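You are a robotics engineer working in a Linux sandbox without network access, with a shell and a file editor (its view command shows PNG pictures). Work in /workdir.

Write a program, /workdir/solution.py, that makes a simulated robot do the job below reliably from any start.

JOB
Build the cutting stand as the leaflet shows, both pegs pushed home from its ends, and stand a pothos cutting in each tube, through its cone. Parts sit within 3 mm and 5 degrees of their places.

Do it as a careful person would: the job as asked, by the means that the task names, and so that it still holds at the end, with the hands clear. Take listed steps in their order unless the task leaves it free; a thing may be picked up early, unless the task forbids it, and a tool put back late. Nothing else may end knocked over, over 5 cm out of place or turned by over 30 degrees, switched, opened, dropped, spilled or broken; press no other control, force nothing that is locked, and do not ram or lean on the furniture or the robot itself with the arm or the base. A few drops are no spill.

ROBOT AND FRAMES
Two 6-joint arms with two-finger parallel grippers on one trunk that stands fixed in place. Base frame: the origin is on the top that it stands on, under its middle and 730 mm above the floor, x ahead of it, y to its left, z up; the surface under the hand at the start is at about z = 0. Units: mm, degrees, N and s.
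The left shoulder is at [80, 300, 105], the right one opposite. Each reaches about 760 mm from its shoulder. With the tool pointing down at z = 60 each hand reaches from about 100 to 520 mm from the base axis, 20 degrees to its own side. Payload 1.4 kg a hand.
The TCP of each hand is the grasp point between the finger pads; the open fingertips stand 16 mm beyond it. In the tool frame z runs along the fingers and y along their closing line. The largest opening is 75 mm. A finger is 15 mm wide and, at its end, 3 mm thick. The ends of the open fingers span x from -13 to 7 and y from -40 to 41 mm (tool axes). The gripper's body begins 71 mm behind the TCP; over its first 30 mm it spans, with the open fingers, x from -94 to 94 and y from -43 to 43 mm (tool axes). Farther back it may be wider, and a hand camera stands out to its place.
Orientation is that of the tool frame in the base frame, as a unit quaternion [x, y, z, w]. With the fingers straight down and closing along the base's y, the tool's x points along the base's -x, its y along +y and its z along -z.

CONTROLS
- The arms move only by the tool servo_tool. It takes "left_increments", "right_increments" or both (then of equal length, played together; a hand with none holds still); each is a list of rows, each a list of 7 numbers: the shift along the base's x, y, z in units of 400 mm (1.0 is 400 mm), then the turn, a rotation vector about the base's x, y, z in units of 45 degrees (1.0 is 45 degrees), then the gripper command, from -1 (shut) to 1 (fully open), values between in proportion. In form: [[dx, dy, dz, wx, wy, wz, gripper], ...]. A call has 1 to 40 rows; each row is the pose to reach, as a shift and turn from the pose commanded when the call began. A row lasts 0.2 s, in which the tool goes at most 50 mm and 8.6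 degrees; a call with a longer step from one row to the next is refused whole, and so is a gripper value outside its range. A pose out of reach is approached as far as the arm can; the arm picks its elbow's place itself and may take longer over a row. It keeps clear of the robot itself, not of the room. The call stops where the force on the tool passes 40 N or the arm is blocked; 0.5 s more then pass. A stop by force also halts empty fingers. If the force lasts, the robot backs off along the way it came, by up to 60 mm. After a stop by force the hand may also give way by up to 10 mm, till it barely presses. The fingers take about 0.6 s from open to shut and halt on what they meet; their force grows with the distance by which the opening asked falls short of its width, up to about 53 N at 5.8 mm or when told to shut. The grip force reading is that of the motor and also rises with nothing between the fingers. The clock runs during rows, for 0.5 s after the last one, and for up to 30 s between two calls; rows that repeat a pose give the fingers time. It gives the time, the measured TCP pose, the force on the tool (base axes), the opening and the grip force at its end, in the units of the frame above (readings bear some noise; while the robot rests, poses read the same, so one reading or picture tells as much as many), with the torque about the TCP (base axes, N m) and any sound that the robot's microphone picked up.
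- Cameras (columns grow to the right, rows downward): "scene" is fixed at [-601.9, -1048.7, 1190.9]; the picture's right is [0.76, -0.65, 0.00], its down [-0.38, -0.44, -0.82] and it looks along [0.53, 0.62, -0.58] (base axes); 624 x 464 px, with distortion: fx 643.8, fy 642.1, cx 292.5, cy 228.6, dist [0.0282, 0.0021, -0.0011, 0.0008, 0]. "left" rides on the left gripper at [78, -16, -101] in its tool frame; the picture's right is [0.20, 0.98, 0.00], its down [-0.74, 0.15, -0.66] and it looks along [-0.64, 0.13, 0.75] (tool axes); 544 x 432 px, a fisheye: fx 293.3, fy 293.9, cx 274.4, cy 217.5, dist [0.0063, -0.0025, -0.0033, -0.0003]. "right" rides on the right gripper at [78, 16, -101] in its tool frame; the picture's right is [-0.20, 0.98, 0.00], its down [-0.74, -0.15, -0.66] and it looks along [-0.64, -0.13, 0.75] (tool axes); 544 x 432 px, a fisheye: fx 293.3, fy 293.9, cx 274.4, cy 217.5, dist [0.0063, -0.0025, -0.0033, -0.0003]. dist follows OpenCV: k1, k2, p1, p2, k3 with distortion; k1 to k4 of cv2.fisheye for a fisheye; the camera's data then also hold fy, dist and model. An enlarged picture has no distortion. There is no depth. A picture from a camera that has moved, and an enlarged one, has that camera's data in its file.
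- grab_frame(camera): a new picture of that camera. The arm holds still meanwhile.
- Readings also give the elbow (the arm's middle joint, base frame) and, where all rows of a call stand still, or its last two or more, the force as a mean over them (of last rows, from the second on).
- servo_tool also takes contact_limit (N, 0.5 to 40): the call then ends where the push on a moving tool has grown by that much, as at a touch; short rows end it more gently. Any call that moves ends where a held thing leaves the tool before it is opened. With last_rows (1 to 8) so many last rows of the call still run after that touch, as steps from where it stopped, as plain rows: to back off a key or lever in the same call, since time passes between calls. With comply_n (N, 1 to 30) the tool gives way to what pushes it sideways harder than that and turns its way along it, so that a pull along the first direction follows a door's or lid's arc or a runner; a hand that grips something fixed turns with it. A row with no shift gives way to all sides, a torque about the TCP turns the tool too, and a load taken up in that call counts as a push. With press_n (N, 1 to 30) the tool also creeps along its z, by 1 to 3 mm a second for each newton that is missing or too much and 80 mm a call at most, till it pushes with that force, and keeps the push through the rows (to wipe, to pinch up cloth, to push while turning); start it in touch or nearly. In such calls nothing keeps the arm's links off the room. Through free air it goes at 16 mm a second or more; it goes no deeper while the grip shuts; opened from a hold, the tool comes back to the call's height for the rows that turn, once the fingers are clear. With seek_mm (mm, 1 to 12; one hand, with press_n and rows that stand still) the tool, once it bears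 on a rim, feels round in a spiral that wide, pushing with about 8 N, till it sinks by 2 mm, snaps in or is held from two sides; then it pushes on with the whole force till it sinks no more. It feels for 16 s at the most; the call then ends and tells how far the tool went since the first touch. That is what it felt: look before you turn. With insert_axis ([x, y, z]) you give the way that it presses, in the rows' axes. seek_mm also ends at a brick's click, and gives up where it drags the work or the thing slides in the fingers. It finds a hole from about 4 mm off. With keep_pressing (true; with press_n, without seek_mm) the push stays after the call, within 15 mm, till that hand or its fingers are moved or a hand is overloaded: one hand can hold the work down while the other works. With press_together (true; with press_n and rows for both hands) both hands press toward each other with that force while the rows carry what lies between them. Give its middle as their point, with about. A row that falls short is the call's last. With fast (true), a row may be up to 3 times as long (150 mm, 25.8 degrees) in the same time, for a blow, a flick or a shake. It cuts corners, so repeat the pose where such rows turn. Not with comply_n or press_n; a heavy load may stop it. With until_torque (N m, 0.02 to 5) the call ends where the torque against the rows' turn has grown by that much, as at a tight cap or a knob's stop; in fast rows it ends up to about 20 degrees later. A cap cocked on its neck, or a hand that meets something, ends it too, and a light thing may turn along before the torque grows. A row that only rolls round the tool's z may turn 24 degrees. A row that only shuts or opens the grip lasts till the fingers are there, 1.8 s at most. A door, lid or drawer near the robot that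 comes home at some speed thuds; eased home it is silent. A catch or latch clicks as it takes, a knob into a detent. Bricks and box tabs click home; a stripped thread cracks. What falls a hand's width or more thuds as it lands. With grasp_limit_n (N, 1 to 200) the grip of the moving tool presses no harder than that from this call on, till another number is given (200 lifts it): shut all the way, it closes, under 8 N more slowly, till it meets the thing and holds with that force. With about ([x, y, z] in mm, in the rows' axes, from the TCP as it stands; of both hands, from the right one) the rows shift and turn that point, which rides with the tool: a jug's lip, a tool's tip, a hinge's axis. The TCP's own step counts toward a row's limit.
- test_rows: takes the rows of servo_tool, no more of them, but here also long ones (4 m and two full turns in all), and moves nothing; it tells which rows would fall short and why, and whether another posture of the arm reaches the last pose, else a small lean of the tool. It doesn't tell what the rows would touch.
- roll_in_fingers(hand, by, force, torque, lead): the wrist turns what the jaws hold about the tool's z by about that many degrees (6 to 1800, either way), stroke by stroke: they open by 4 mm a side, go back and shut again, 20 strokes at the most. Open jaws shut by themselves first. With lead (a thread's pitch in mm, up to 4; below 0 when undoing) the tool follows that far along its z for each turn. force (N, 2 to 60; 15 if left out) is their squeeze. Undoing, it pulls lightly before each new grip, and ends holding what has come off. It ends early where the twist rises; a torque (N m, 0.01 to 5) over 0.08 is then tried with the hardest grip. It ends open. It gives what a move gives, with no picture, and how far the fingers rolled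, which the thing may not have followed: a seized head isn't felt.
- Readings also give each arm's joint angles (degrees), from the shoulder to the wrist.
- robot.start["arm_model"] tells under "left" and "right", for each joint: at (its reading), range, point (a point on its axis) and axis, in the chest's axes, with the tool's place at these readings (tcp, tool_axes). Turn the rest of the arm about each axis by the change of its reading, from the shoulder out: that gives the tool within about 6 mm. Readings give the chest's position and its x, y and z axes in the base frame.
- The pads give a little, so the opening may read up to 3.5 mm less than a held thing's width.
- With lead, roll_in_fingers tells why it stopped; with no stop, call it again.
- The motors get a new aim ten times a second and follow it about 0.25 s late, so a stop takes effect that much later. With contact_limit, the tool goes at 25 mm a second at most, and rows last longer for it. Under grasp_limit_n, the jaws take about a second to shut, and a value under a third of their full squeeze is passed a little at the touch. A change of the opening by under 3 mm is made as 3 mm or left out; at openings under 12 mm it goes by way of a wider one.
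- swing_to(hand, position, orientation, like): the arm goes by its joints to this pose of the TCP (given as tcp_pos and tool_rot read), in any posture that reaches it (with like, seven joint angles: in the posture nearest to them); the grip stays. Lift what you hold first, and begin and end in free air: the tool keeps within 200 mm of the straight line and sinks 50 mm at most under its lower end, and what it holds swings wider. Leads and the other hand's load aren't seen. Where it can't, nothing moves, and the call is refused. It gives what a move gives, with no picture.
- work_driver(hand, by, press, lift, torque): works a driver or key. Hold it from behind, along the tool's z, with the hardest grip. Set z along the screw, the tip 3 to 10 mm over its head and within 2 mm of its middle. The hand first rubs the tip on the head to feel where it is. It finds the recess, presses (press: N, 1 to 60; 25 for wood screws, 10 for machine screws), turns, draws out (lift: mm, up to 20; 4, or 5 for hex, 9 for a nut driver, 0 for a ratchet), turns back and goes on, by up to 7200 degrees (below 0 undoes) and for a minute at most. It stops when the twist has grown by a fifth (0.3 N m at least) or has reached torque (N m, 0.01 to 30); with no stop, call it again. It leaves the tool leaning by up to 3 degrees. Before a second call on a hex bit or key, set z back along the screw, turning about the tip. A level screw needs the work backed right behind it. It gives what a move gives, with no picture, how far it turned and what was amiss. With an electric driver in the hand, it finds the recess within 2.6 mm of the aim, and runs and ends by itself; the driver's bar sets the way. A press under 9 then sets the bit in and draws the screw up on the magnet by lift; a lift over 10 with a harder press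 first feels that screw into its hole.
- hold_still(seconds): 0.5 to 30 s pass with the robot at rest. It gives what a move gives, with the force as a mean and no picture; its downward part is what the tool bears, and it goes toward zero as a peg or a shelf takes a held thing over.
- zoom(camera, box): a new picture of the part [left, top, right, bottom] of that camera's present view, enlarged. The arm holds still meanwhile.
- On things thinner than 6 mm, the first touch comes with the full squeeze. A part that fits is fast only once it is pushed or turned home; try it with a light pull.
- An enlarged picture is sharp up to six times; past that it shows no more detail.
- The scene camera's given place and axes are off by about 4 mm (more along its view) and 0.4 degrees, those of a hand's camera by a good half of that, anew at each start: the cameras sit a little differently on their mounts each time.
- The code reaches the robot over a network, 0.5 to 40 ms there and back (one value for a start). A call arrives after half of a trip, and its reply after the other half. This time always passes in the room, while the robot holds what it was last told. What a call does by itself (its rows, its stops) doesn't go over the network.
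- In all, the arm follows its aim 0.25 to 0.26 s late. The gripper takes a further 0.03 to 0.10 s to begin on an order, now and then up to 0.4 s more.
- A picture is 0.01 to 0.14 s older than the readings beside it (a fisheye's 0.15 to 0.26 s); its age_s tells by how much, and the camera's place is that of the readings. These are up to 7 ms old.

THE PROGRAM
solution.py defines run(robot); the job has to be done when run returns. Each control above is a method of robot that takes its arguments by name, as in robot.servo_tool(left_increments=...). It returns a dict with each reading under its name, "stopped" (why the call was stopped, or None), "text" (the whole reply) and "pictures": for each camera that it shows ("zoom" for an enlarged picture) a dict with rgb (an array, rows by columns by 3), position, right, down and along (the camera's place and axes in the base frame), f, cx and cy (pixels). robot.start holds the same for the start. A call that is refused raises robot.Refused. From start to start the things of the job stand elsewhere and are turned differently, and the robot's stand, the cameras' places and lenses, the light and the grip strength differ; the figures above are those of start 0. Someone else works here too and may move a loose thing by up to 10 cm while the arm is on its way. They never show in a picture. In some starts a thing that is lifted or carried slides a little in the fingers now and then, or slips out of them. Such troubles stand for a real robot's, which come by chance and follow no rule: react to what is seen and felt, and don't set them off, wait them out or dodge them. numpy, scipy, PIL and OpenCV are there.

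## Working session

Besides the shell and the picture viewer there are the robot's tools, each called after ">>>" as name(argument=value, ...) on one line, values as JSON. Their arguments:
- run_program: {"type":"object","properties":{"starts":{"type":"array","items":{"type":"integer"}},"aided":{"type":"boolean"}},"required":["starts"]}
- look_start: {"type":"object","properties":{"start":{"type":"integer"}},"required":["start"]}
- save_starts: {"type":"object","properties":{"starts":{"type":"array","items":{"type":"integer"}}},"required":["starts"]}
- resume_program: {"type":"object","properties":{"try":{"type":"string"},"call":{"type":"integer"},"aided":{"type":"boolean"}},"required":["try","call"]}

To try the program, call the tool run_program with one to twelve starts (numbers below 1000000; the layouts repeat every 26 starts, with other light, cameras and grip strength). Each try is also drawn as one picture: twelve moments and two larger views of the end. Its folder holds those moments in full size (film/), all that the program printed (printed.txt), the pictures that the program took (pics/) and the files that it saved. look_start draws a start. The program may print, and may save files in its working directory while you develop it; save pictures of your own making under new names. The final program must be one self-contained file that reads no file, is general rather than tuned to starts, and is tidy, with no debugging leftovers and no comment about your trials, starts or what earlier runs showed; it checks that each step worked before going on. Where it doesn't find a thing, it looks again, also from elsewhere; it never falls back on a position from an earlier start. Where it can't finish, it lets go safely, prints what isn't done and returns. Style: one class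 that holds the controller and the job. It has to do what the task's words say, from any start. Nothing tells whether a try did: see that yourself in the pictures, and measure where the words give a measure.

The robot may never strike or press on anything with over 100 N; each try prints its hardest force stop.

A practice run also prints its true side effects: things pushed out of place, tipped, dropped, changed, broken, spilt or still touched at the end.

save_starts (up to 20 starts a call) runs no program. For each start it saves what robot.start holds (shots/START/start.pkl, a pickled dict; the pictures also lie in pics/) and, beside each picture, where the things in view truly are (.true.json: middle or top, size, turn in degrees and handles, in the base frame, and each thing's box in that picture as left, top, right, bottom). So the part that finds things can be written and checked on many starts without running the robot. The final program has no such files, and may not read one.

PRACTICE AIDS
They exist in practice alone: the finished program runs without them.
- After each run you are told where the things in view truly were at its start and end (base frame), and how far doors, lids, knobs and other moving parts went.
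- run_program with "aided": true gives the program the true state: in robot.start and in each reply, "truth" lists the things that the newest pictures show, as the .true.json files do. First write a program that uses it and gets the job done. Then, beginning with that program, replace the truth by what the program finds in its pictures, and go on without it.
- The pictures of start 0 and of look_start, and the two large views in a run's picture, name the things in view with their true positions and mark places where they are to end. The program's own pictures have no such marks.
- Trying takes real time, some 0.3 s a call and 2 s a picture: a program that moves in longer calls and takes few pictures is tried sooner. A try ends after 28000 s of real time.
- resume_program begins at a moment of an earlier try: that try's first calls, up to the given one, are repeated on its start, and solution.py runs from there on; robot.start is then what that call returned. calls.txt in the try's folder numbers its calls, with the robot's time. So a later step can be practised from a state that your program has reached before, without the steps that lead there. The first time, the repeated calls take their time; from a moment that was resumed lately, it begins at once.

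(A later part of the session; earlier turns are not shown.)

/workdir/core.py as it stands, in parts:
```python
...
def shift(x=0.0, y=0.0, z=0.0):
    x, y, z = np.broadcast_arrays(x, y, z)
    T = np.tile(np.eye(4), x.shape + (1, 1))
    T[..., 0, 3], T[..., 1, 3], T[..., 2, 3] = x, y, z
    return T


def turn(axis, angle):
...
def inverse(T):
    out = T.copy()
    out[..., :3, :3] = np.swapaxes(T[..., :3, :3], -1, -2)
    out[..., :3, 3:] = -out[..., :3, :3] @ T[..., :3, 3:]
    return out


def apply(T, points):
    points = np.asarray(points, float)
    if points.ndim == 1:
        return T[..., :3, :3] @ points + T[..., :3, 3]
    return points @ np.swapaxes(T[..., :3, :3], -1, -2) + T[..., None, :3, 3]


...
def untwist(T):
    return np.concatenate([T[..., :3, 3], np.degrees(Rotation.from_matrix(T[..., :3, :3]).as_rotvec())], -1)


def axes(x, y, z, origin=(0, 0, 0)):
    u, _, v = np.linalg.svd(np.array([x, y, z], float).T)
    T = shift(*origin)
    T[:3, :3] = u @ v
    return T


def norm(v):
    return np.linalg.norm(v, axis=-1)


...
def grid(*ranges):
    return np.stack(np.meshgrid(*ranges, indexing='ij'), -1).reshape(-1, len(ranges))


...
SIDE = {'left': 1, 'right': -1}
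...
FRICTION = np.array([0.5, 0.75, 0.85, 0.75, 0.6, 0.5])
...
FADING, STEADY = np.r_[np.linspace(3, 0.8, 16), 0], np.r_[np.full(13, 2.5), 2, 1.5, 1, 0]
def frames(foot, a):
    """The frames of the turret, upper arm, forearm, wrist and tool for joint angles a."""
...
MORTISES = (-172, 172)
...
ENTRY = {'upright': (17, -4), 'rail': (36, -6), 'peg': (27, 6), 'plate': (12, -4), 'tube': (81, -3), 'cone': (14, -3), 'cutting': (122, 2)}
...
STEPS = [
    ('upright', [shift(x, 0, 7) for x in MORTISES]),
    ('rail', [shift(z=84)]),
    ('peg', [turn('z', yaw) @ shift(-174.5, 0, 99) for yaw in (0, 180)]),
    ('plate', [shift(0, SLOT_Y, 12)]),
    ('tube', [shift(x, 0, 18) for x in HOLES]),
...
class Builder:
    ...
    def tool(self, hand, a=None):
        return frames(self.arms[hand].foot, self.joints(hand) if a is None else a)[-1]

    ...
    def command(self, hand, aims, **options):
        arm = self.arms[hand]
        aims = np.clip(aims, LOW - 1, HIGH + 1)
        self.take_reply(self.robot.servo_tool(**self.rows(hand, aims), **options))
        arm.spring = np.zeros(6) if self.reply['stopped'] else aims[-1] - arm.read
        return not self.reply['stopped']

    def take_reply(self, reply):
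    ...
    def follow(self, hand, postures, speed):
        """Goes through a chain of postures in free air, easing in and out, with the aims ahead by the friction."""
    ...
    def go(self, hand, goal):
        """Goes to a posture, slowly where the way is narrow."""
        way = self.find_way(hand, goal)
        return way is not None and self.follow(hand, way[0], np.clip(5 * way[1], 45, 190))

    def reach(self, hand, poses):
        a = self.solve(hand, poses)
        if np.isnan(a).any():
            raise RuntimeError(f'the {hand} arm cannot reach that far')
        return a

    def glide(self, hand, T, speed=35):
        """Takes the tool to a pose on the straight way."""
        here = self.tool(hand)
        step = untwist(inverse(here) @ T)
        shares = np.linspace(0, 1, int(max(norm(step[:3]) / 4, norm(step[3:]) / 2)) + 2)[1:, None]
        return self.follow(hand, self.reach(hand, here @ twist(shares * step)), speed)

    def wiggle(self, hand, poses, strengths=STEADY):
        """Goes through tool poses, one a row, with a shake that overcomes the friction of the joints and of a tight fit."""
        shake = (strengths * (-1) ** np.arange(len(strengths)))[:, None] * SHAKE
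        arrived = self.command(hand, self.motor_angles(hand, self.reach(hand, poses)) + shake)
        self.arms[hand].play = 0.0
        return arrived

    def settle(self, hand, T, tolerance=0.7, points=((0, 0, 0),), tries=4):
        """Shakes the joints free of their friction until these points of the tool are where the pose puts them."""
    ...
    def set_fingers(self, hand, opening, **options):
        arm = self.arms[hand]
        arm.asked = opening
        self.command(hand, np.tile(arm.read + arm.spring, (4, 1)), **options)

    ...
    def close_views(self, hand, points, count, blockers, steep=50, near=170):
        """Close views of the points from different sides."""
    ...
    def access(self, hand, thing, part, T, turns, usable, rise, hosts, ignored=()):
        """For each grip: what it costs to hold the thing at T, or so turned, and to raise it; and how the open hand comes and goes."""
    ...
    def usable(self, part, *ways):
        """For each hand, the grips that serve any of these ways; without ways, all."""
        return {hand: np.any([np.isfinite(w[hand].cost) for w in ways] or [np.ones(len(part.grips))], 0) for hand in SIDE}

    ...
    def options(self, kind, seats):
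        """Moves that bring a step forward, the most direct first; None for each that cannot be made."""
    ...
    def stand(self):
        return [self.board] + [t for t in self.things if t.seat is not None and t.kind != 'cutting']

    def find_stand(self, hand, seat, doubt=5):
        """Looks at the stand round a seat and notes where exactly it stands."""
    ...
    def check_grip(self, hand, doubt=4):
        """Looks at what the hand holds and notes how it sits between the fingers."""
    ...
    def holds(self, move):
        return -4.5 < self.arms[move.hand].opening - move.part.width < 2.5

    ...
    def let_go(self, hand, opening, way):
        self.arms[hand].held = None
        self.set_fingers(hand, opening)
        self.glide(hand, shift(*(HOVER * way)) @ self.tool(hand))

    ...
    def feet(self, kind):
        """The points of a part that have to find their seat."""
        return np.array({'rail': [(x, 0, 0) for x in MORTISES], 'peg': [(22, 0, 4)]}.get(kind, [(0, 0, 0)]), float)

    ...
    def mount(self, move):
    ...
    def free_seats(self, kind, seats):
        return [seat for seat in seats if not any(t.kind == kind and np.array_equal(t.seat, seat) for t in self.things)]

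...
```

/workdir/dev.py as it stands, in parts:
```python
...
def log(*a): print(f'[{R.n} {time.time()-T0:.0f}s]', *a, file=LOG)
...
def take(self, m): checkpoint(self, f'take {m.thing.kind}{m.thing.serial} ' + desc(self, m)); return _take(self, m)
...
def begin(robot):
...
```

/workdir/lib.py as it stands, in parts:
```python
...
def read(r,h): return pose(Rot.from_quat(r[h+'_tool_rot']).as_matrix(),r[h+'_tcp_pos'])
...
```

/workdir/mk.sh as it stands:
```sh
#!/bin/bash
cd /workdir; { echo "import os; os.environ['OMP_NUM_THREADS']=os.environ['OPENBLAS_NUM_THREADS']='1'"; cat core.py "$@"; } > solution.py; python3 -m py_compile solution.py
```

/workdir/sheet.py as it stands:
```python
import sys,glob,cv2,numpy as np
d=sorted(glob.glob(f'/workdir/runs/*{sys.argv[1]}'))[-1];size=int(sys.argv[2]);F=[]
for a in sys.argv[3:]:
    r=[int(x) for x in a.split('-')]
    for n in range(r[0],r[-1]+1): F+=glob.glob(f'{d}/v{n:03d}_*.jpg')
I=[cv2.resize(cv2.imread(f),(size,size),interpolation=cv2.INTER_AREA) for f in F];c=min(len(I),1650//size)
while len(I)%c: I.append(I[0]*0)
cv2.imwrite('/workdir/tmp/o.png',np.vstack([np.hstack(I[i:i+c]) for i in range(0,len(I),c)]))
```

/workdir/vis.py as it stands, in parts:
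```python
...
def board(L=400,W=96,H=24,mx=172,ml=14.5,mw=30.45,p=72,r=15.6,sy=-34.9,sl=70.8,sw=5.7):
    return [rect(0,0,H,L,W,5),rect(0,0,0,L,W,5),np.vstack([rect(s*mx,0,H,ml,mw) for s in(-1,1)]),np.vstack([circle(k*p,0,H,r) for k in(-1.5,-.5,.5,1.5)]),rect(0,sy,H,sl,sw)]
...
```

View /workdir/tmp/o.png

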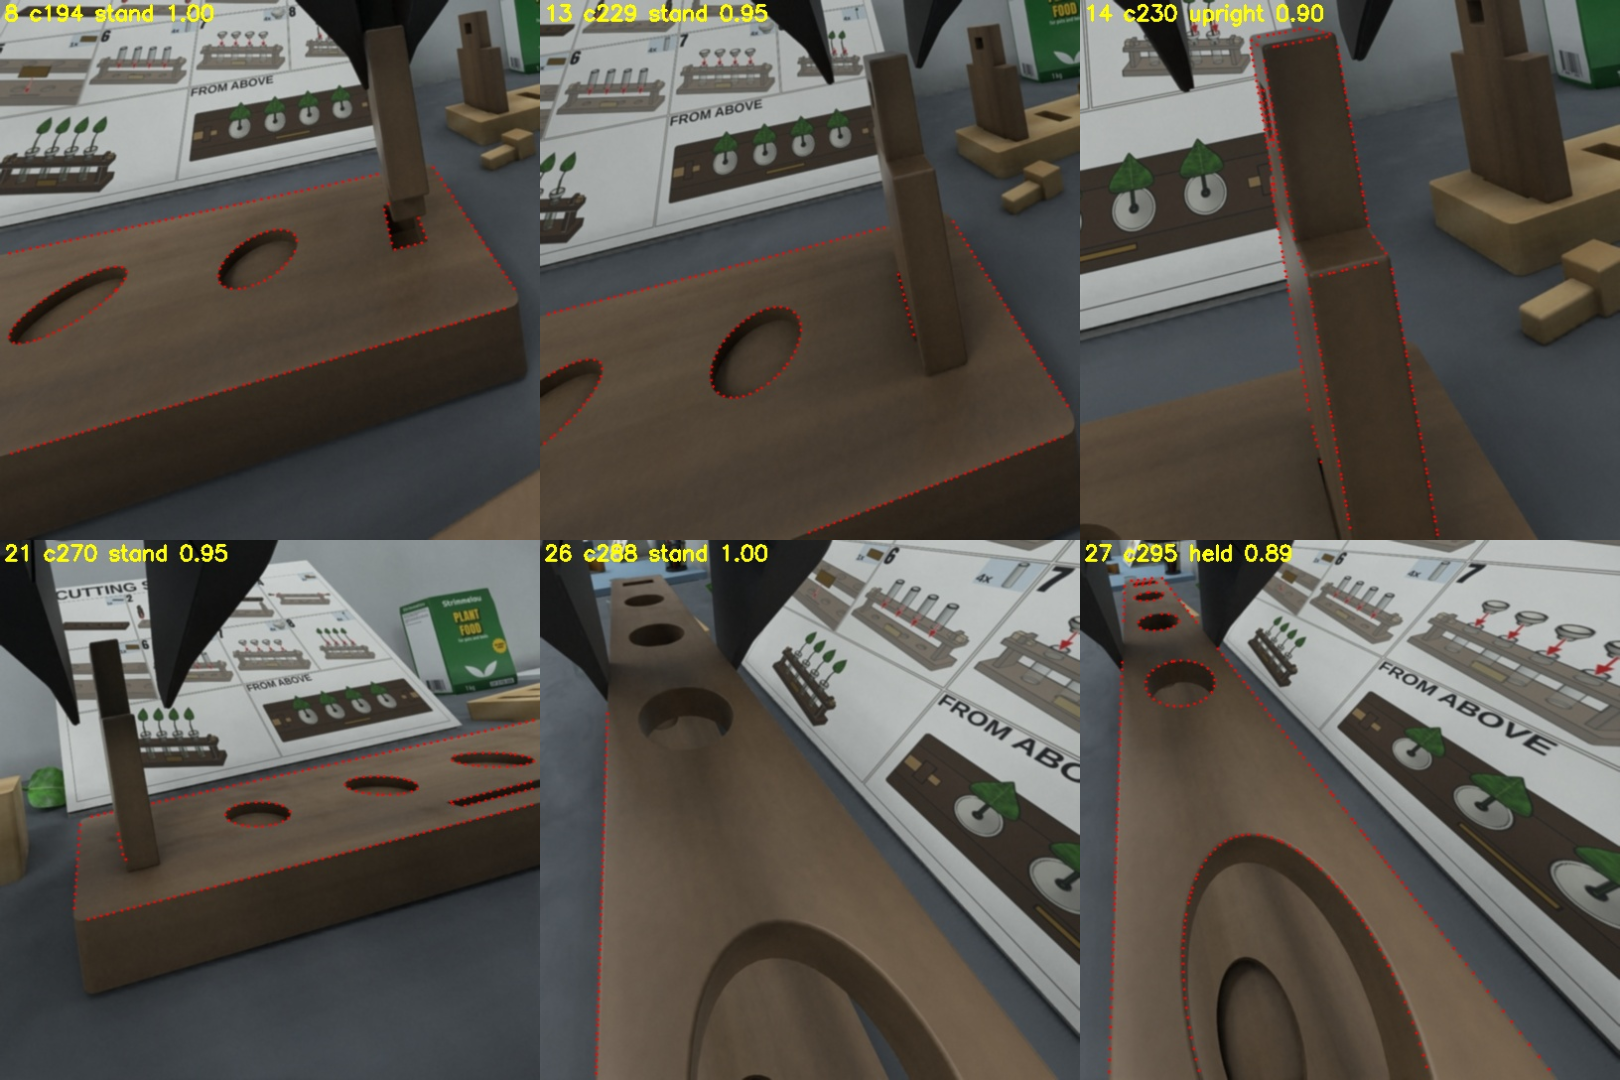

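```bash
cd /workdir
cat > tmp/ed.py <<'EOF'
class Ed:
    def __init__(s, f='/workdir/core.py'): s.f = f; s.s = open(f).read()
    def rep(s, a, b, n=1):
        assert s.s.count(a) == n, (s.s.count(a), a)
        s.s = s.s.replace(a, b)
    def cut(s, a, b, new):
        assert s.s.count(a) == 1, (s.s.count(a), a)
        i = s.s.index(a); j = s.s.index(b, i + 1) if b else len(s.s)
        s.s = s.s[:i] + new + s.s[j:]
    def save(s): compile(s.s, s.f, 'exec'); open(s.f, 'w').write(s.s)
EOF
python3 - <<'EOF'
import sys; sys.path.insert(0, '/workdir/tmp')
from ed import Ed
e = Ed()
e.cut("# How far each part goes into its seat", "HOVER = 48", '''

def entry(depth, last, foot=((0, 0, 0),), tilt=(0, 0), offset=(0, 0), frame=np.eye(4)):
    """How a part goes into its seat: how deep, how far short of it the hand aims at last, and which points go first.

    A tight fit is begun tilted and offset, so that one corner dips in, and then slid against the sides of the seat.
    The z of the frame is the way out.
    """
    return Record(depth=depth, last=last, foot=np.array(foot, float), tilt=np.array(tilt, float), offset=offset, frame=frame)


ENTRIES = {
    'upright': entry(15, -5, tilt=(3, 3.5), offset=(2.5, 3.5)),
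    'rail': entry(36, -7, [(x, 0, 0) for x in MORTISES], tilt=(0, 3.5), offset=(2.5, 3.5)),
    'peg': entry(27, 6, [(22, 0, 4)], tilt=(5, 0), offset=(2, 0), frame=axes((0, 1, 0), (0, 0, -1), (-1, 0, 0), (22, 0, 4))),
    'plate': entry(12, -5, tilt=(7, 2.5), offset=(1.5, 3.5), frame=turn('z', 90)),
    'tube': entry(81, -3),
    'cone': entry(14, -3),
    'cutting': entry(122, 2),
}
''')
e.rep("closed=4.5)],\n}\n# One finger", "closed=4.5)],\n}\n# One finger")
e.rep("roll=-6)\n\n\n\ndef entry", "roll=-6)\n\n\ndef entry")
e.rep("('upright', [shift(x, 0, 7) for x in MORTISES])", "('upright', [shift(x, 0, 9) for x in MORTISES])")
e.rep("('rail', [shift(z=84)])", "('rail', [shift(z=86)])")
e.rep("shift(-174.5, 0, 99)", "shift(-174.5, 0, 101)")
e.rep('''        arrived = all(self.command(hand, np.array(aims[k:k + 40])) for k in range(0, count, 40))
        arm.spring = np.clip(arm.spring, -1.5 * FRICTION, 1.5 * FRICTION)
        return arrived
''', '''        return all(self.command(hand, np.array(aims[k:k + 40])) for k in range(0, count, 40))
''')
e.rep('''"""Goes through a chain of postures in free air, easing''', '''"""Goes through a chain of postures, easing''')
e.cut("    def settle(self", "    def set_fingers", '''    def settle(self, hand, T, tolerance=1.2, points=((0, 0, 0),), tries=3):
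        """Shakes the joints free of their friction, in free air, until these points of the tool are where the pose puts them."""
        arm = self.arms[hand]
        for _ in range(tries):
            self.wiggle(hand, T, FADING)
            arm.spring *= np.interp(abs(arm.spring), (0.2, 0.8), (0.65, 0.15))
            if norm(apply(self.tool(hand), points) - apply(T, points)).max() < tolerance:
                return True
        return False

''')
e.cut("        entry, end = ENTRY[thing.kind]\n        T = self.before_seat", "    def best_move", '''        way = ENTRIES[thing.kind]
        T = self.before_seat(thing.kind, seat, max(way.last, 0))
        return {hand: self.access(hand, thing, part, T, turns, usable[hand], way.depth + 14, self.stand(), ignored) for hand in SIDE}

    def before_seat(self, kind, seat, gap, aside=np.eye(4)):
        """A part's pose on its way into a seat."""
        frame = ENTRIES[kind].frame
        return self.board.T @ seat @ frame @ shift(z=gap) @ aside @ inverse(frame)

''')
e.cut("    def feet(self, kind)", "    def mount(self", '''    def tool_before_seat(self, move, gap, x=0.0, y=0.0, tilt=0.0):
        a, b = np.multiply.outer(ENTRIES[move.thing.kind].tilt, tilt)
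        T = self.before_seat(move.thing.kind, move.seat, gap, shift(x, y) @ turn('y', a) @ turn('x', -b))
        return T @ move.leave_turn @ inverse(self.arms[move.hand].grip)

    def left_to_go(self, move):
        """How far the held part is short of its seat."""
        way, seated = ENTRIES[move.thing.kind], self.board.T @ move.seat
        off = apply(inverse(seated) @ move.thing.T @ inverse(move.leave_turn), way.foot) - way.foot
        return (off @ way.frame[:3, 2]).max()

    def feel_in(self, move, error=(0, 0)):
        """Sets the held part on the rim of its seat and slides it to where it drops in."""
        hand, way = move.hand, ENTRIES[move.thing.kind]
        (x, y), rim = np.array(error) - way.offset, way.depth
        foot = apply(self.arms[hand].grip @ inverse(move.leave_turn), way.foot)
        self.settle(hand, self.tool_before_seat(move, rim + 10, x, y, 1), 1.2, foot)
        path = [(rim + 10, x, y, 1), (rim - 5, x, y, 1)]
        if way.offset[0]:
            path += [(rim - 6, x + 11, y, 1), (rim - 6, x - 4, y, 1), (rim - 7, 0, y, 1)]
        if way.offset[1]:
            path += [(rim - 8, 0, y + 12, 1), (rim - 9, 0, 0, 0.5)]
        self.follow(hand, self.reach(hand, self.tool_before_seat(move, *np.transpose(path))), 16)
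        if self.left_to_go(move) > rim + 99:
            return False
        self.wiggle(hand, self.tool_before_seat(move, rim - 9))
        return self.left_to_go(move) < rim - 4.5

    def push_in(self, move):
        """Works a part that has found its seat in all the way."""
        hand, way = move.hand, ENTRIES[move.thing.kind]
        gaps = np.linspace(way.depth - 9, way.last, int(np.ceil((way.depth - 9 - way.last) / 16)) + 1)
        for start, goal in zip(gaps, gaps[1:]):
            for extra in (0, 4, 8):
                self.wiggle(hand, self.tool_before_seat(move, np.linspace(goal if extra else start, goal - extra, len(STEADY))))
                if move.thing.kind == 'rail':
                    self.check_grip(hand)
                if self.left_to_go(move) < max(goal + 4, 2):
                    break
            else:
                return False
        self.wiggle(hand, self.tool_before_seat(move, max(way.last, self.left_to_go(move) - 0.5)), np.minimum(FADING, 2))
        return True

    def insert(self, move):
        hand, kind = move.hand, move.thing.kind
        hover = ENTRIES[kind].depth + 12
        for attempt in range(6):
            lookout = shift(z=14 * (kind in ('rail', 'peg'))) @ self.tool_before_seat(move, hover, y=-65 * (kind == 'rail'))
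            if not self.go(hand, self.reach(hand, lookout)):
                return False
            self.settle(hand, lookout, tries=1)
            if not self.holds(move) or not self.check_grip(hand, 6) or not self.find_stand(hand, move.seat):
                return False
            if kind in ('rail', 'peg'):
                self.glide(hand, shift(z=14) @ self.tool_before_seat(move, hover))
                self.glide(hand, self.tool_before_seat(move, hover))
            if self.feel_in(move, self.rng.normal(size=2) * min(attempt, 1.5)) and self.push_in(move):
                return True
            self.wiggle(hand, self.tool_before_seat(move, np.linspace(self.left_to_go(move), hover, len(STEADY))))
        return False

''')
e.rep("max(ENTRY[thing.kind][1], 0)", "max(ENTRIES[thing.kind].last, 0)", 2)
e.save()
EOF
cat > dev_x.py <<'EOF'
def run(robot):
    b = begin(robot)
    try:
        kind, seats = STEPS[0]
        m = next(filter(None, b.options(kind, b.free_seats(kind, seats)))); h = m.hand
        assert b.take(m)
        ok = 0
        for k in range(12):
            T = b.tool_before_seat(m, 27); assert b.go(h, b.reach(h, T))
            b.settle(h, T, tries=1); assert b.check_grip(h, 6) and b.find_stand(h, m.seat)
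            err = b.rng.uniform(-1.5, 1.5, 2); r = b.feel_in(m, err); ok += r
            log('RESULT', r, err)
            if k == 11 and r:
                b.push_in(m)
                for g in (-15, -30, -45): b.wiggle(h, b.tool_before_seat(m, g), STEADY * .5); b.left_to_go(m)
                b.wiggle(h, b.tool_before_seat(m, 0), FADING); b.let_go(h, 36, m.way_out); break
            b.wiggle(h, b.tool_before_seat(m, np.linspace(b.left_to_go(m), 27, 17)))
        P = apply(b.board.T @ m.seat, grid((-20, 20), (-30, 30), (5, 30)))
        for v in b.close_views(h, P, 2, [], steep=15): save(v, [], 'side')
    except Exception: log(traceback.format_exc()); print('crash')
EOF
./mk.sh dev.py dev_x.py
```

```text
(no output)
```

>>> resume_program(try="016_start9", call=178)

```text
start 9: the program ran to its end; ended at 696 s after 127 calls; force stops 0; side effects: none; picture: runs/018_start9/film.png
truly, at the start (base frame, mm): walnut base board middle [408.0, -60.0, 12.0], turned -97.0 degrees; walnut rail middle [288.0, -50.0, 8.0], turned -90.0 degrees; walnut upright middle [515.0, -362.0, 64.0], turned -87.0 degrees; locking peg middle [499.0, 471.0, 9.0], turned 76.0 degrees; walnut upright middle [518.0, -422.0, 64.0], turned -87.0 degrees; locking peg middle [452.0, -335.0, 9.0], turned -79.0 degrees; brass name plate middle [521.0, -497.0, 28.0], turned -87.0 degrees; glass tube middle [412.0, 221.0, 53.0], turned -107.0 degrees; ceramic cone middle [181.0, -79.0, 15.0], turned -18.0 degrees; pothos cutting middle [637.0, 229.0, 4.0], turned 169.0 degrees; glass tube middle [346.0, 220.0, 53.0], turned -169.0 degrees; ceramic cone middle [414.0, -537.0, 15.0], turned -18.0 degrees; pothos cutting middle [625.0, 362.0, 15.0], turned 99.0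 degrees; glass tube middle [428.0, 341.0, 53.0], turned 176.0 degrees; ceramic cone middle [155.0, -224.0, 15.0], turned 55.0 degrees; pothos cutting middle [324.0, 290.0, 15.0], turned 139.0 degrees
truly, at the end (base frame, mm): walnut base board middle [426.0, -51.0, 12.0], turned -94.0 degrees; walnut rail middle [319.0, -30.0, 8.0], turned -86.0 degrees; walnut upright middle [515.0, -362.0, 64.0], turned -87.0 degrees; locking peg middle [499.0, 471.0, 9.0], turned 76.0 degrees; walnut upright middle [397.0, -229.0, 81.0], turned -96.0 degrees; locking peg middle [452.0, -335.0, 9.0], turned -79.0 degrees; brass name plate middle [521.0, -497.0, 28.0], turned -87.0 degrees; glass tube middle [412.0, 221.0, 53.0], turned -107.0 degrees; ceramic cone middle [181.0, -79.0, 15.0], turned -18.0 degrees; pothos cutting middle [637.0, 229.0, 4.0], turned 169.0 degrees; glass tube middle [346.0, 220.0, 53.0], turned -169.0 degrees; ceramic cone middle [414.0, -537.0, 15.0], turned -18.0 degrees; pothos cutting middle [625.0, 362.0, 15.0], turned 99.0 degrees; glass tube middle [428.0, 341.0, 53.0], turned 176.0 degrees; ceramic cone middle [155.0, -224.0, 15.0], turned 55.0 degrees; pothos cutting middle [324.0, 290.0, 15.0], turned 138.0 degrees
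```

```bash
cd /workdir && grep -vE "held|locate stand" runs/018_start9/log.txt | cut -c1-150 | tail -n +10; ls runs/018_start9 | tail -3
```

```text
[195 209s] settle False [-2.  -0.6 -1.8] rot [-0.3  0.7 -0. ]
[199 222s] settle True [ 0.2 -0.5  0.1] rot [-0.2 -0.1  0. ]
[200 231s] left_to_go 14.6 [-4.7  4.4 14.6 -0.3  2.4  0.2] F [-0.2, 0.3, 3.7] w 13.2
[201 239s] left_to_go 14.0 [-3.7  4.7 14.   1.4  0.8  0.4] F [-1.9, 0.0, 4.4] w 13.2
[201 239s] RESULT False [-1.4  0.1]
[201 239s] left_to_go 14.0 [-3.7  4.7 14.   1.4  0.8  0.4] F [-1.9, 0.0, 4.4] w 13.2
[204 249s] settle True [ 0.1  0.7 -0.7] rot [0.  0.  0.3]
[207 255s] settle True [ 0.7  0.1 -0.3] rot [ 0.  -0.   0.1]
[208 264s] left_to_go 15.6 [-2.9  7.3 15.6  0.1  2.4  0.1] F [0.0, -0.4, 1.7] w 13.2
[209 269s] left_to_go 15.2 [-3.2  7.7 15.2  2.1  0.9 -0.3] F [-1.4, -0.8, 1.7] w 13.2
[209 269s] RESULT False [-0.2  0.9]
[209 269s] left_to_go 15.2 [-3.2  7.7 15.2  2.1  0.9 -0.3] F [-1.4, -0.8, 1.7] w 13.2
[212 280s] settle True [-0.3 -0.1  0. ] rot [-0.1  0.   0. ]
[216 292s] settle True [-0.8 -0.4 -0.3] rot [ 0.   0.1 -0.1]
[217 300s] left_to_go 8.5 [ 0.2  2.2  8.5 -1.3  1.7  0. ] F [2.6, -0.1, 0.0] w 13.2
[218 305s] left_to_go 5.8 [1.1 0.9 5.8 0.  0.1 0. ] F [-0.7, 0.0, -0.8] w 13.2
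[218 305s] RESULT True [1.2 0.4]
[218 305s] left_to_go 5.8 [1.1 0.9 5.8 0.  0.1 0. ] F [-0.7, 0.0, -0.8] w 13.2
[221 316s] settle False [ 1.1 -0.6  0.6] rot [ 0.1 -0.2 -0. ]
[225 328s] settle True [-0.1  0.6 -0.4] rot [-0.   0.1 -0.1]
[226 338s] left_to_go 8.5 [ 0.4  2.2  8.5 -1.3  1.5 -0.1] F [0.9, -0.7, -0.1] w 13.2
[227 344s] left_to_go 7.3 [ 1.4  1.2  7.3  0.3  0.1 -0.2] F [-1.1, -0.7, -0.5] w 13.2
[227 344s] RESULT True [1.  0.2]
[227 344s] left_to_go 7.3 [ 1.4  1.2  7.3  0.3  0.1 -0.2] F [-1.1, -0.7, -0.5] w 13.2
[230 356s] settle True [-0.7 -0.4 -0.4] rot [-0.1  0.2  0.2]
[233 362s] settle True [-0.3  0.8  0.2] rot [-0.   0.1 -0.2]
[234 371s] left_to_go 7.6 [-0.2  1.9  7.6 -1.1  1.7  0.2] F [1.3, 0.3, 0.5] w 13.2
[235 378s] left_to_go 6.1 [-0.1  0.3  6.1  0.2  0.1  0.2] F [0.6, -0.2, 0.2] w 13.2
[235 378s] RESULT True [ 0. -0.]
[235 378s] left_to_go 6.1 [-0.1  0.3  6.1  0.2  0.1  0.2] F [0.6, -0.2, 0.2] w 13.2
[238 390s] settle True [-0.6  0.1 -0.9] rot [-0.   0.1  0.1]
[241 397s] settle True [-0.2  0.1 -0.2] rot [-0.   0.2  0.2]
[242 407s] left_to_go 8.2 [ 0.1  3.9  8.2 -0.7  1.7  0. ] F [2.3, 1.0, 0.1] w 13.2
[243 413s] left_to_go 7.1 [ 0.6  1.5  7.1  0.6  0.3 -0.5] F [-0.5, 0.0, -0.7] w 13.2
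[243 413s] RESULT True [-0.6 -0.7]
[243 413s] left_to_go 7.1 [ 0.6  1.5  7.1  0.6  0.3 -0.5] F [-0.5, 0.0, -0.7] w 13.2
[246 426s] settle True [ 0.3 -0.1 -0.3] rot [-0.  -0.1 -0.1]
[249 433s] settle True [0.1 0.4 0.4] rot [ 0. -0. -0.]
[250 441s] left_to_go 15.1 [-1.1  7.1 15.1  0.2  1.9 -0.1] F [1.4, -0.8, 1.0] w 13.2
[251 448s] left_to_go 8.3 [-0.3  3.8  8.3  1.   0.2 -0.3] F [0.6, -0.4, -0.3] w 13.2
[251 448s] RESULT True [-0.   0.3]
[251 448s] left_to_go 8.3 [-0.3  3.8  8.3  1.   0.2 -0.3] F [0.6, -0.4, -0.3] w 13.2
[254 458s] settle True [ 0.2 -0.4 -0.3] rot [0.1 0.  0.2]
[257 464s] settle True [-0.3 -0.8 -0. ] rot [-0.1 -0.1 -0.2]
[258 472s] left_to_go 7.9 [-0.4  1.4  7.9 -1.6  1.9  0.2] F [1.2, -0.1, -0.3] w 13.2
[259 478s] left_to_go 7.0 [-0.3  0.8  7.   0.2  0.2 -0.1] F [0.1, -0.2, 0.0] w 13.2
[259 478s] RESULT True [-1.4 -1.1]
[259 478s] left_to_go 7.0 [-0.3  0.8  7.   0.2  0.2 -0.1] F [0.1, -0.2, 0.0] w 13.2
[262 488s] settle False [0.5 0.1 1.1] rot [ 0.2 -0.1  0.1]
[265 495s] settle True [-0.5  0.4 -0.4] rot [ 0. -0.  0.]
[266 503s] left_to_go 9.0 [-0.4  3.2  9.  -1.   1.6 -0.1] F [1.8, 0.0, 0.0] w 13.2
[267 509s] left_to_go 6.9 [ 0.1  1.1  6.9  0.2 -0.1 -0.1] F [0.6, 0.1, -0.3] w 13.2
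[267 509s] RESULT True [-0.7  0.2]
[267 509s] left_to_go 6.9 [ 0.1  1.1  6.9  0.2 -0.1 -0.1] F [0.6, 0.1, -0.3] w 13.2
[270 519s] settle True [0.1 0.1 0.1] rot [ 0.  -0.1 -0. ]
[273 526s] settle True [ 0.5 -0.1  0.2] rot [-0.  -0.1  0. ]
[274 533s] left_to_go 15.8 [-4.1  8.1 15.8  0.4  2.6  0.2] F [1.9, 0.6, 1.2] w 13.2
[275 539s] left_to_go 15.5 [-3.1  8.1 15.5  2.1  1.1 -0.3] F [1.0, -0.5, 2.3] w 13.2
[275 539s] RESULT False [-1.4  1. ]
[275 539s] left_to_go 15.5 [-3.1  8.1 15.5  2.1  1.1 -0.3] F [1.0, -0.5, 2.3] w 13.2
[278 550s] settle True [ 0.2  0.6 -0.2] rot [-0.1  0.   0.1]
[281 556s] settle True [-0.1 -0.7 -0.7] rot [-0.2  0.1 -0.3]
[282 563s] left_to_go 7.8 [-0.1  1.9  7.8 -1.5  1.5  0.1] F [2.5, 0.3, 0.0] w 13.2
[283 569s] left_to_go 5.4 [ 1.   0.9  5.4 -0.2 -0.1  0. ] F [0.4, -0.7, -0.7] w 13.2
[283 569s] RESULT True [ 0.4 -1.1]
[283 569s] left_to_go 5.4 [ 1.   0.9  5.4 -0.2 -0.1  0. ] F [0.4, -0.7, -0.7] w 13.2
[286 581s] settle True [ 0.3 -0.1 -0.3] rot [ 0.  -0.   0.1]
[289 588s] settle True [-0.2  0.3 -0.3] rot [0.2 0.2 0.1]
[290 597s] left_to_go 8.9 [ 0.4  1.7  8.9 -1.2  1.7 -0. ] F [2.9, 0.6, -0.6] w 13.2
[291 602s] left_to_go 7.5 [ 0.7 -0.   7.5  0.1 -0.   0. ] F [0.5, 0.4, -0.3] w 13.2
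[291 602s] RESULT True [-1.1  0.3]
[292 608s] left_to_go -1.2 [ 0.6  0.5 -1.2  0.3 -0.  -0.2] F [1.3, -0.4, 0.9] w 13.2
[292 608s] left_to_go -1.2 [ 0.6  0.5 -1.2  0.3 -0.  -0.2] F [1.3, -0.4, 0.9] w 13.2
[294 623s] left_to_go -2.2 [-1.9  6.9 -2.2  2.   0.1 -0. ] F [-3.7, -1.5, 9.2] w 13.2
[295 632s] left_to_go 7.9 [-12.3  23.5   7.9   6.9   3.1   0.5] F [-6.7, -1.6, 14.9] w 13.2
[296 640s] left_to_go 15.5 [-22.5  38.8  15.5  11.2   6.7   0. ] F [-5.7, -3.7, 17.5] w 13.2
[298 647s] set_fingers right 36 -> 36.0 force 0.1
v026_stand.jpg
v027_side.jpg
v028_side.jpg
```

```bash
cd /workdir && cat > dev_x.py <<'EOF'
def run(robot):
    b = begin(robot); np.set_printoptions(precision=2)
    try:
        h = 'right'; arm = b.arms[h]; D = []
        b.set_fingers(h, 12)
        for lean, yaw, side in ((10, 0, 0), (40, 0, 0), (10, 30, 30)):
            P = lambda z, x=0, y=0: shift(290 + x, -400 + y, z) @ turn('z', yaw - 20) @ turn('x', side) @ turn('y', 180 - lean) @ shift(z=-16)
            assert b.go(h, b.reach(h, P(25)))
            b.settle(h, P(20)); b.settle(h, P(20)); arm.spring *= 0
            for z, x, y in ((-6, 0, 0), (-12, 0, 0), (-18, -6, 0), (-18, -6, 6), (-18, -6, -6), (-25, -12, 0)):
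                b.wiggle(h, P(z, x, y), FADING); b.take_reply(b.robot.hold_still(seconds=1))
                F, M = np.array(b.reply[h + '_contact_force']), np.array(b.reply[h + '_torque'])
                a = arm.read; T = frames(arm.nominal, a)[-1]; Q = frames(arm.nominal, a + 0.01 * np.eye(6))[-1]
                J = np.c_[(Q[:, :3, 3] - T[:3, 3]) / 1000, np.radians(untwist(Q @ inverse(T))[:, 3:])] / np.radians(0.01)
                tau = -J @ np.r_[F, M]; tip = apply(T, (0, 0, 16)); Jt = (apply(Q, (0, 0, 16)) - tip) / 1000 / np.radians(0.01)
                log(lean, z, x, y, 'F', F, 'M', M, 'tau', tau, 'tauF', -Jt @ F, 'spring', arm.spring, 'tip', apply(b.tool(h), (0, 0, 16))); D.append(np.r_[tau, -Jt @ F, arm.spring])
            b.wiggle(h, P(np.linspace(0, 25, 17)))
        D = np.array(D)
        for k in (0, 6): log('deg per Nm', (D[:, k:k + 6] * D[:, 12:]).sum(0) / (D[:, k:k + 6] ** 2).sum(0))
    except Exception: log(traceback.format_exc()); print('crash')
EOF
./mk.sh dev.py dev_x.py; python3 sheet.py 018_start9 600 27-28
```

```text
(no output)
```

>>> resume_program(try="016_start9", call=178)

```text
start 9: the program ran to its end; ended at 484 s after 54 calls; force stops 3, the hardest at 56 N; side effects: none; picture: runs/019_start9/film.png
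truly, at the start (base frame, mm): walnut base board middle [408.0, -60.0, 12.0], turned -97.0 degrees; walnut rail middle [288.0, -50.0, 8.0], turned -90.0 degrees; walnut upright middle [515.0, -362.0, 64.0], turned -87.0 degrees; locking peg middle [499.0, 471.0, 9.0], turned 76.0 degrees; walnut upright middle [518.0, -422.0, 64.0], turned -87.0 degrees; locking peg middle [452.0, -335.0, 9.0], turned -79.0 degrees; brass name plate middle [521.0, -497.0, 28.0], turned -87.0 degrees; glass tube middle [412.0, 221.0, 53.0], turned -107.0 degrees; ceramic cone middle [181.0, -79.0, 15.0], turned -18.0 degrees; pothos cutting middle [637.0, 229.0, 4.0], turned 169.0 degrees; glass tube middle [346.0, 220.0, 53.0], turned -169.0 degrees; ceramic cone middle [414.0, -537.0, 15.0], turned -18.0 degrees; pothos cutting middle [625.0, 362.0, 15.0], turned 99.0 degrees; glass tube middle [428.0, 341.0, 53.0], turned 176.0 degrees; ceramic cone middle [155.0, -224.0, 15.0], turned 55.0 degrees; pothos cutting middle [324.0, 290.0, 15.0], turned 139.0 degrees
truly, at the end (base frame, mm): walnut base board middle [408.0, -60.0, 12.0], turned -97.0 degrees; walnut rail middle [288.0, -50.0, 8.0], turned -90.0 degrees; walnut upright middle [515.0, -362.0, 64.0], turned -87.0 degrees; locking peg middle [499.0, 471.0, 9.0], turned 76.0 degrees; walnut upright middle [518.0, -422.0, 64.0], turned -87.0 degrees; locking peg middle [452.0, -335.0, 9.0], turned -79.0 degrees; brass name plate middle [521.0, -497.0, 28.0], turned -87.0 degrees; glass tube middle [412.0, 221.0, 53.0], turned -107.0 degrees; ceramic cone middle [181.0, -79.0, 15.0], turned -18.0 degrees; pothos cutting middle [637.0, 229.0, 4.0], turned 169.0 degrees; glass tube middle [346.0, 220.0, 53.0], turned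 -169.0 degrees; ceramic cone middle [414.0, -537.0, 15.0], turned -18.0 degrees; pothos cutting middle [625.0, 362.0, 15.0], turned 99.0 degrees; glass tube middle [428.0, 341.0, 53.0], turned 176.0 degrees; ceramic cone middle [155.0, -224.0, 15.0], turned 55.0 degrees; pothos cutting middle [324.0, 290.0, 15.0], turned 139.0 degrees
```

```bash
cd /workdir && grep -v settle runs/019_start9/log.txt | cut -c1-260
```

```text
[178 0s] resumed /workdir/state/9_328.4.pkl 328.4
[179 1s] set_fingers right 12 -> 12.5 force 0.1
[186 14s] 10 -6 0 0 F [-0.8 -0.5  5.2] M [0.07 0.04 0.01] tau [ 0.19  1.09  0.92 -0.21 -0.1   0.04] tauF [ 0.2   1.16  0.99 -0.14 -0.16  0.04] spring [ 0.02  0.87  0.87 -1.37 -0.11  0.03] tip [ 290.89 -400.62    0.97]
[188 18s] 10 -12 0 0 F [-3.3  0.6 10.4] M [ 0.06  0.03 -0.03] tau [ 0.23  2.06  1.15 -0.86 -0.13 -0.  ] tauF [ 0.2   2.09  1.18 -0.83 -0.18  0.03] spring [-0.02  1.79  1.39 -2.54 -0.05 -0.06] tip [ 290.89 -400.44    0.66]
[190 21s] 10 -18 -6 0 F [-1.8  0.9 15.1] M [-0.06  0.07 -0.03] tau [ 0.01  3.26  2.75 -0.47 -0.11 -0.01] tauF [-0.02  3.32  2.8  -0.42 -0.03 -0.  ] spring [-0.05  2.48  2.19 -2.89  0.26 -0.18] tip [ 290.09 -401.46    0.37]
[192 24s] 10 -18 -6 6 F [-3.5  0.1 16.2] M [ 0.13 -0.01  0.  ] tau [ 0.33  3.4   2.58 -0.75 -0.18  0.05] tauF [ 0.34  3.44  2.62 -0.71 -0.33  0.07] spring [ 0.18  2.31  2.39 -2.58 -0.63  0.43] tip [ 290.71 -400.22    0.5 ]
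[194 27s] 10 -18 -6 -6 F [-0.4  1.2 15.5] M [-0.04  0.11 -0.03] tau [-0.2   3.42  3.16 -0.27  0.07 -0.06] tauF [-0.23  3.54  3.28 -0.16  0.17 -0.05] spring [-0.21  2.35  2.37 -3.55  1.23 -0.56] tip [ 289.92 -403.02    0.66]
[196 31s] 10 -25 -12 0 F [-3.1  2.  20.3] M [-0.07  0.13 -0.04] tau [-0.09  4.26  3.42 -0.8  -0.06 -0.04] tauF [-0.14  4.36  3.52 -0.7   0.07 -0.03] spring [-0.09  3.35  3.14 -3.56  0.76 -0.33] tip [ 289.72 -402.05    0.34]
[202 41s] REPLY servo_tool {} stopped in row 3 (right hand): the force on the tool passed its limit at 40 N (the readings are from after the stop); the commanded pose is now the measured one ['stops so far: 1, the hardest at 40 N', 'stopped in row 3 (right han
[203 42s] 40 -6 0 0 F [-1.4  0.1  1.5] M [0.04 0.01 0.03] tau [ 0.09  0.19  0.08 -0.11 -0.03  0.02] tauF [ 0.12  0.22  0.11 -0.09 -0.08  0.02] spring [-0.    0.05 -0.03  0.02 -0.    0.  ] tip [ 290.56 -400.45    4.15]
[205 46s] 40 -12 0 0 F [-14.7   4.8  22.9] M [ 0.    0.14 -0.02] tau [ 0.41  3.58  2.79 -0.64 -0.26  0.06] tauF [ 0.4   3.76  2.96 -0.47 -0.21  0.04] spring [ 0.06  2.65  2.   -4.37  0.05 -0.09] tip [ 290.13 -399.91    1.02]
[207 50s] 40 -18 -6 0 F [-18.1   8.8  27.4] M [-0.1   0.11 -0.1 ] tau [-0.05  4.2   3.05 -0.83  0.07 -0.07] tauF [-0.17  4.31  3.16 -0.73  0.27 -0.08] spring [-0.03  3.41  2.31 -3.89  0.56 -0.49] tip [ 289.88 -400.57    0.88]
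[209 53s] 40 -18 -6 6 F [-16.2   4.2  26.5] M [0.24 0.02 0.16] tau [ 0.5   4.28  3.89 -0.2  -0.16  0.08] tauF [ 0.69  4.49  4.1   0.   -0.45  0.1 ] spring [ 0.27  2.75  2.47 -3.11 -0.3   0.19] tip [ 290.63 -399.59    0.89]
[210 54s] REPLY servo_tool {} stopped in row 3 (right hand): the force on the tool passed its limit at 43 N (the readings are from after the stop); the commanded pose is now the measured one ['stops so far: 2, the hardest at 43 N', 'stopped in row 3 (right han
[211 55s] 40 -18 -6 -6 F [ 0.1 -0.4  1.6] M [ 0.03  0.04 -0.01] tau [ 0.09  0.33  0.6   0.21 -0.05 -0.  ] tauF [ 0.08  0.4   0.67  0.28 -0.05  0.02] spring [-0.01  0.07 -0.11  0.33  0.01 -0.  ] tip [ 290.9  -401.27    4.43]
[212 56s] REPLY servo_tool {} stopped in row 2 (right hand): the force on the tool passed its limit at 56 N (the readings are from after the stop); the commanded pose is now the measured one ['stops so far: 3, the hardest at 56 N', 'stopped in row 2 (right han
[213 56s] 40 -25 -12 0 F [ 0.  -0.8  1.8] M [0.03 0.05 0.01] tau [ 0.17  0.38  0.7   0.25 -0.1   0.03] tauF [ 0.19  0.46  0.78  0.34 -0.12  0.03] spring [ 0.04  0.04 -0.03  0.34  0.07  0.11] tip [ 290.88 -401.39    5.21]
[221 71s] 10 -6 0 0 F [-1.5 -1.3  6.3] M [-0.05  0.02  0.  ] tau [ 0.46  1.42  0.7  -0.68 -0.08 -0.1 ] tauF [ 0.45  1.38  0.65 -0.72 -0.02 -0.1 ] spring [ 0.28  1.15  1.2  -2.28  0.41 -0.68] tip [ 290.37 -399.89    5.63]
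[223 75s] 10 -12 0 0 F [ 0.  -4.2  9.8] M [-0.04  0.04  0.  ] tau [ 0.96  2.46  2.12 -0.37 -0.12 -0.07] tauF [ 0.97  2.47  2.12 -0.37 -0.04 -0.06] spring [ 0.37  1.83  1.67 -3.13  0.43 -0.98] tip [ 290.92 -400.53    4.92]
[225 78s] 10 -18 -6 0 F [ 0.1 -2.9 12.5] M [-0.06  0.01  0.02] tau [ 0.63  3.05  2.34 -0.68  0.21 -0.15] tauF [ 0.66  3.    2.29 -0.73  0.33 -0.16] spring [ 0.51  2.78  2.06 -3.19  1.71 -1.09] tip [ 290.59 -400.7     4.68]
[227 81s] 10 -18 -6 6 F [ 0.3 -4.5 15.1] M [-0.09  0.01  0.  ] tau [ 1.    3.76  3.14 -0.6   0.12 -0.14] tauF [ 1.01  3.7   3.08 -0.65  0.26 -0.15] spring [ 0.81  2.77  2.58 -3.14  0.75 -0.83] tip [ 290.93 -400.2     4.57]
[229 84s] 10 -18 -6 -6 F [ 1.  -2.1 12.9] M [-0.05 -0.01 -0.03] tau [ 0.4   3.17  2.42 -0.72  0.49 -0.23] tauF [ 0.38  3.11  2.35 -0.78  0.6  -0.21] spring [ 0.38  2.35  1.92 -3.6   2.83 -1.3 ] tip [ 290.57 -401.57    4.67]
[231 87s] 10 -25 -12 0 F [ 0.8 -5.6 18.2] M [-0.06  0.03  0.02] tau [ 1.17  4.52  3.87 -0.69  0.3  -0.18] tauF [ 1.2   4.5   3.84 -0.71  0.46 -0.19] spring [ 0.75  3.11  3.25 -4.21  2.99 -1.2 ] tip [ 290.23 -401.5     4.28]
[232 89s] deg per Nm [0.61 0.74 0.8  4.8  4.75 6.26]
[232 89s] deg per Nm [0.59 0.73 0.78 4.74 3.51 6.03]
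```

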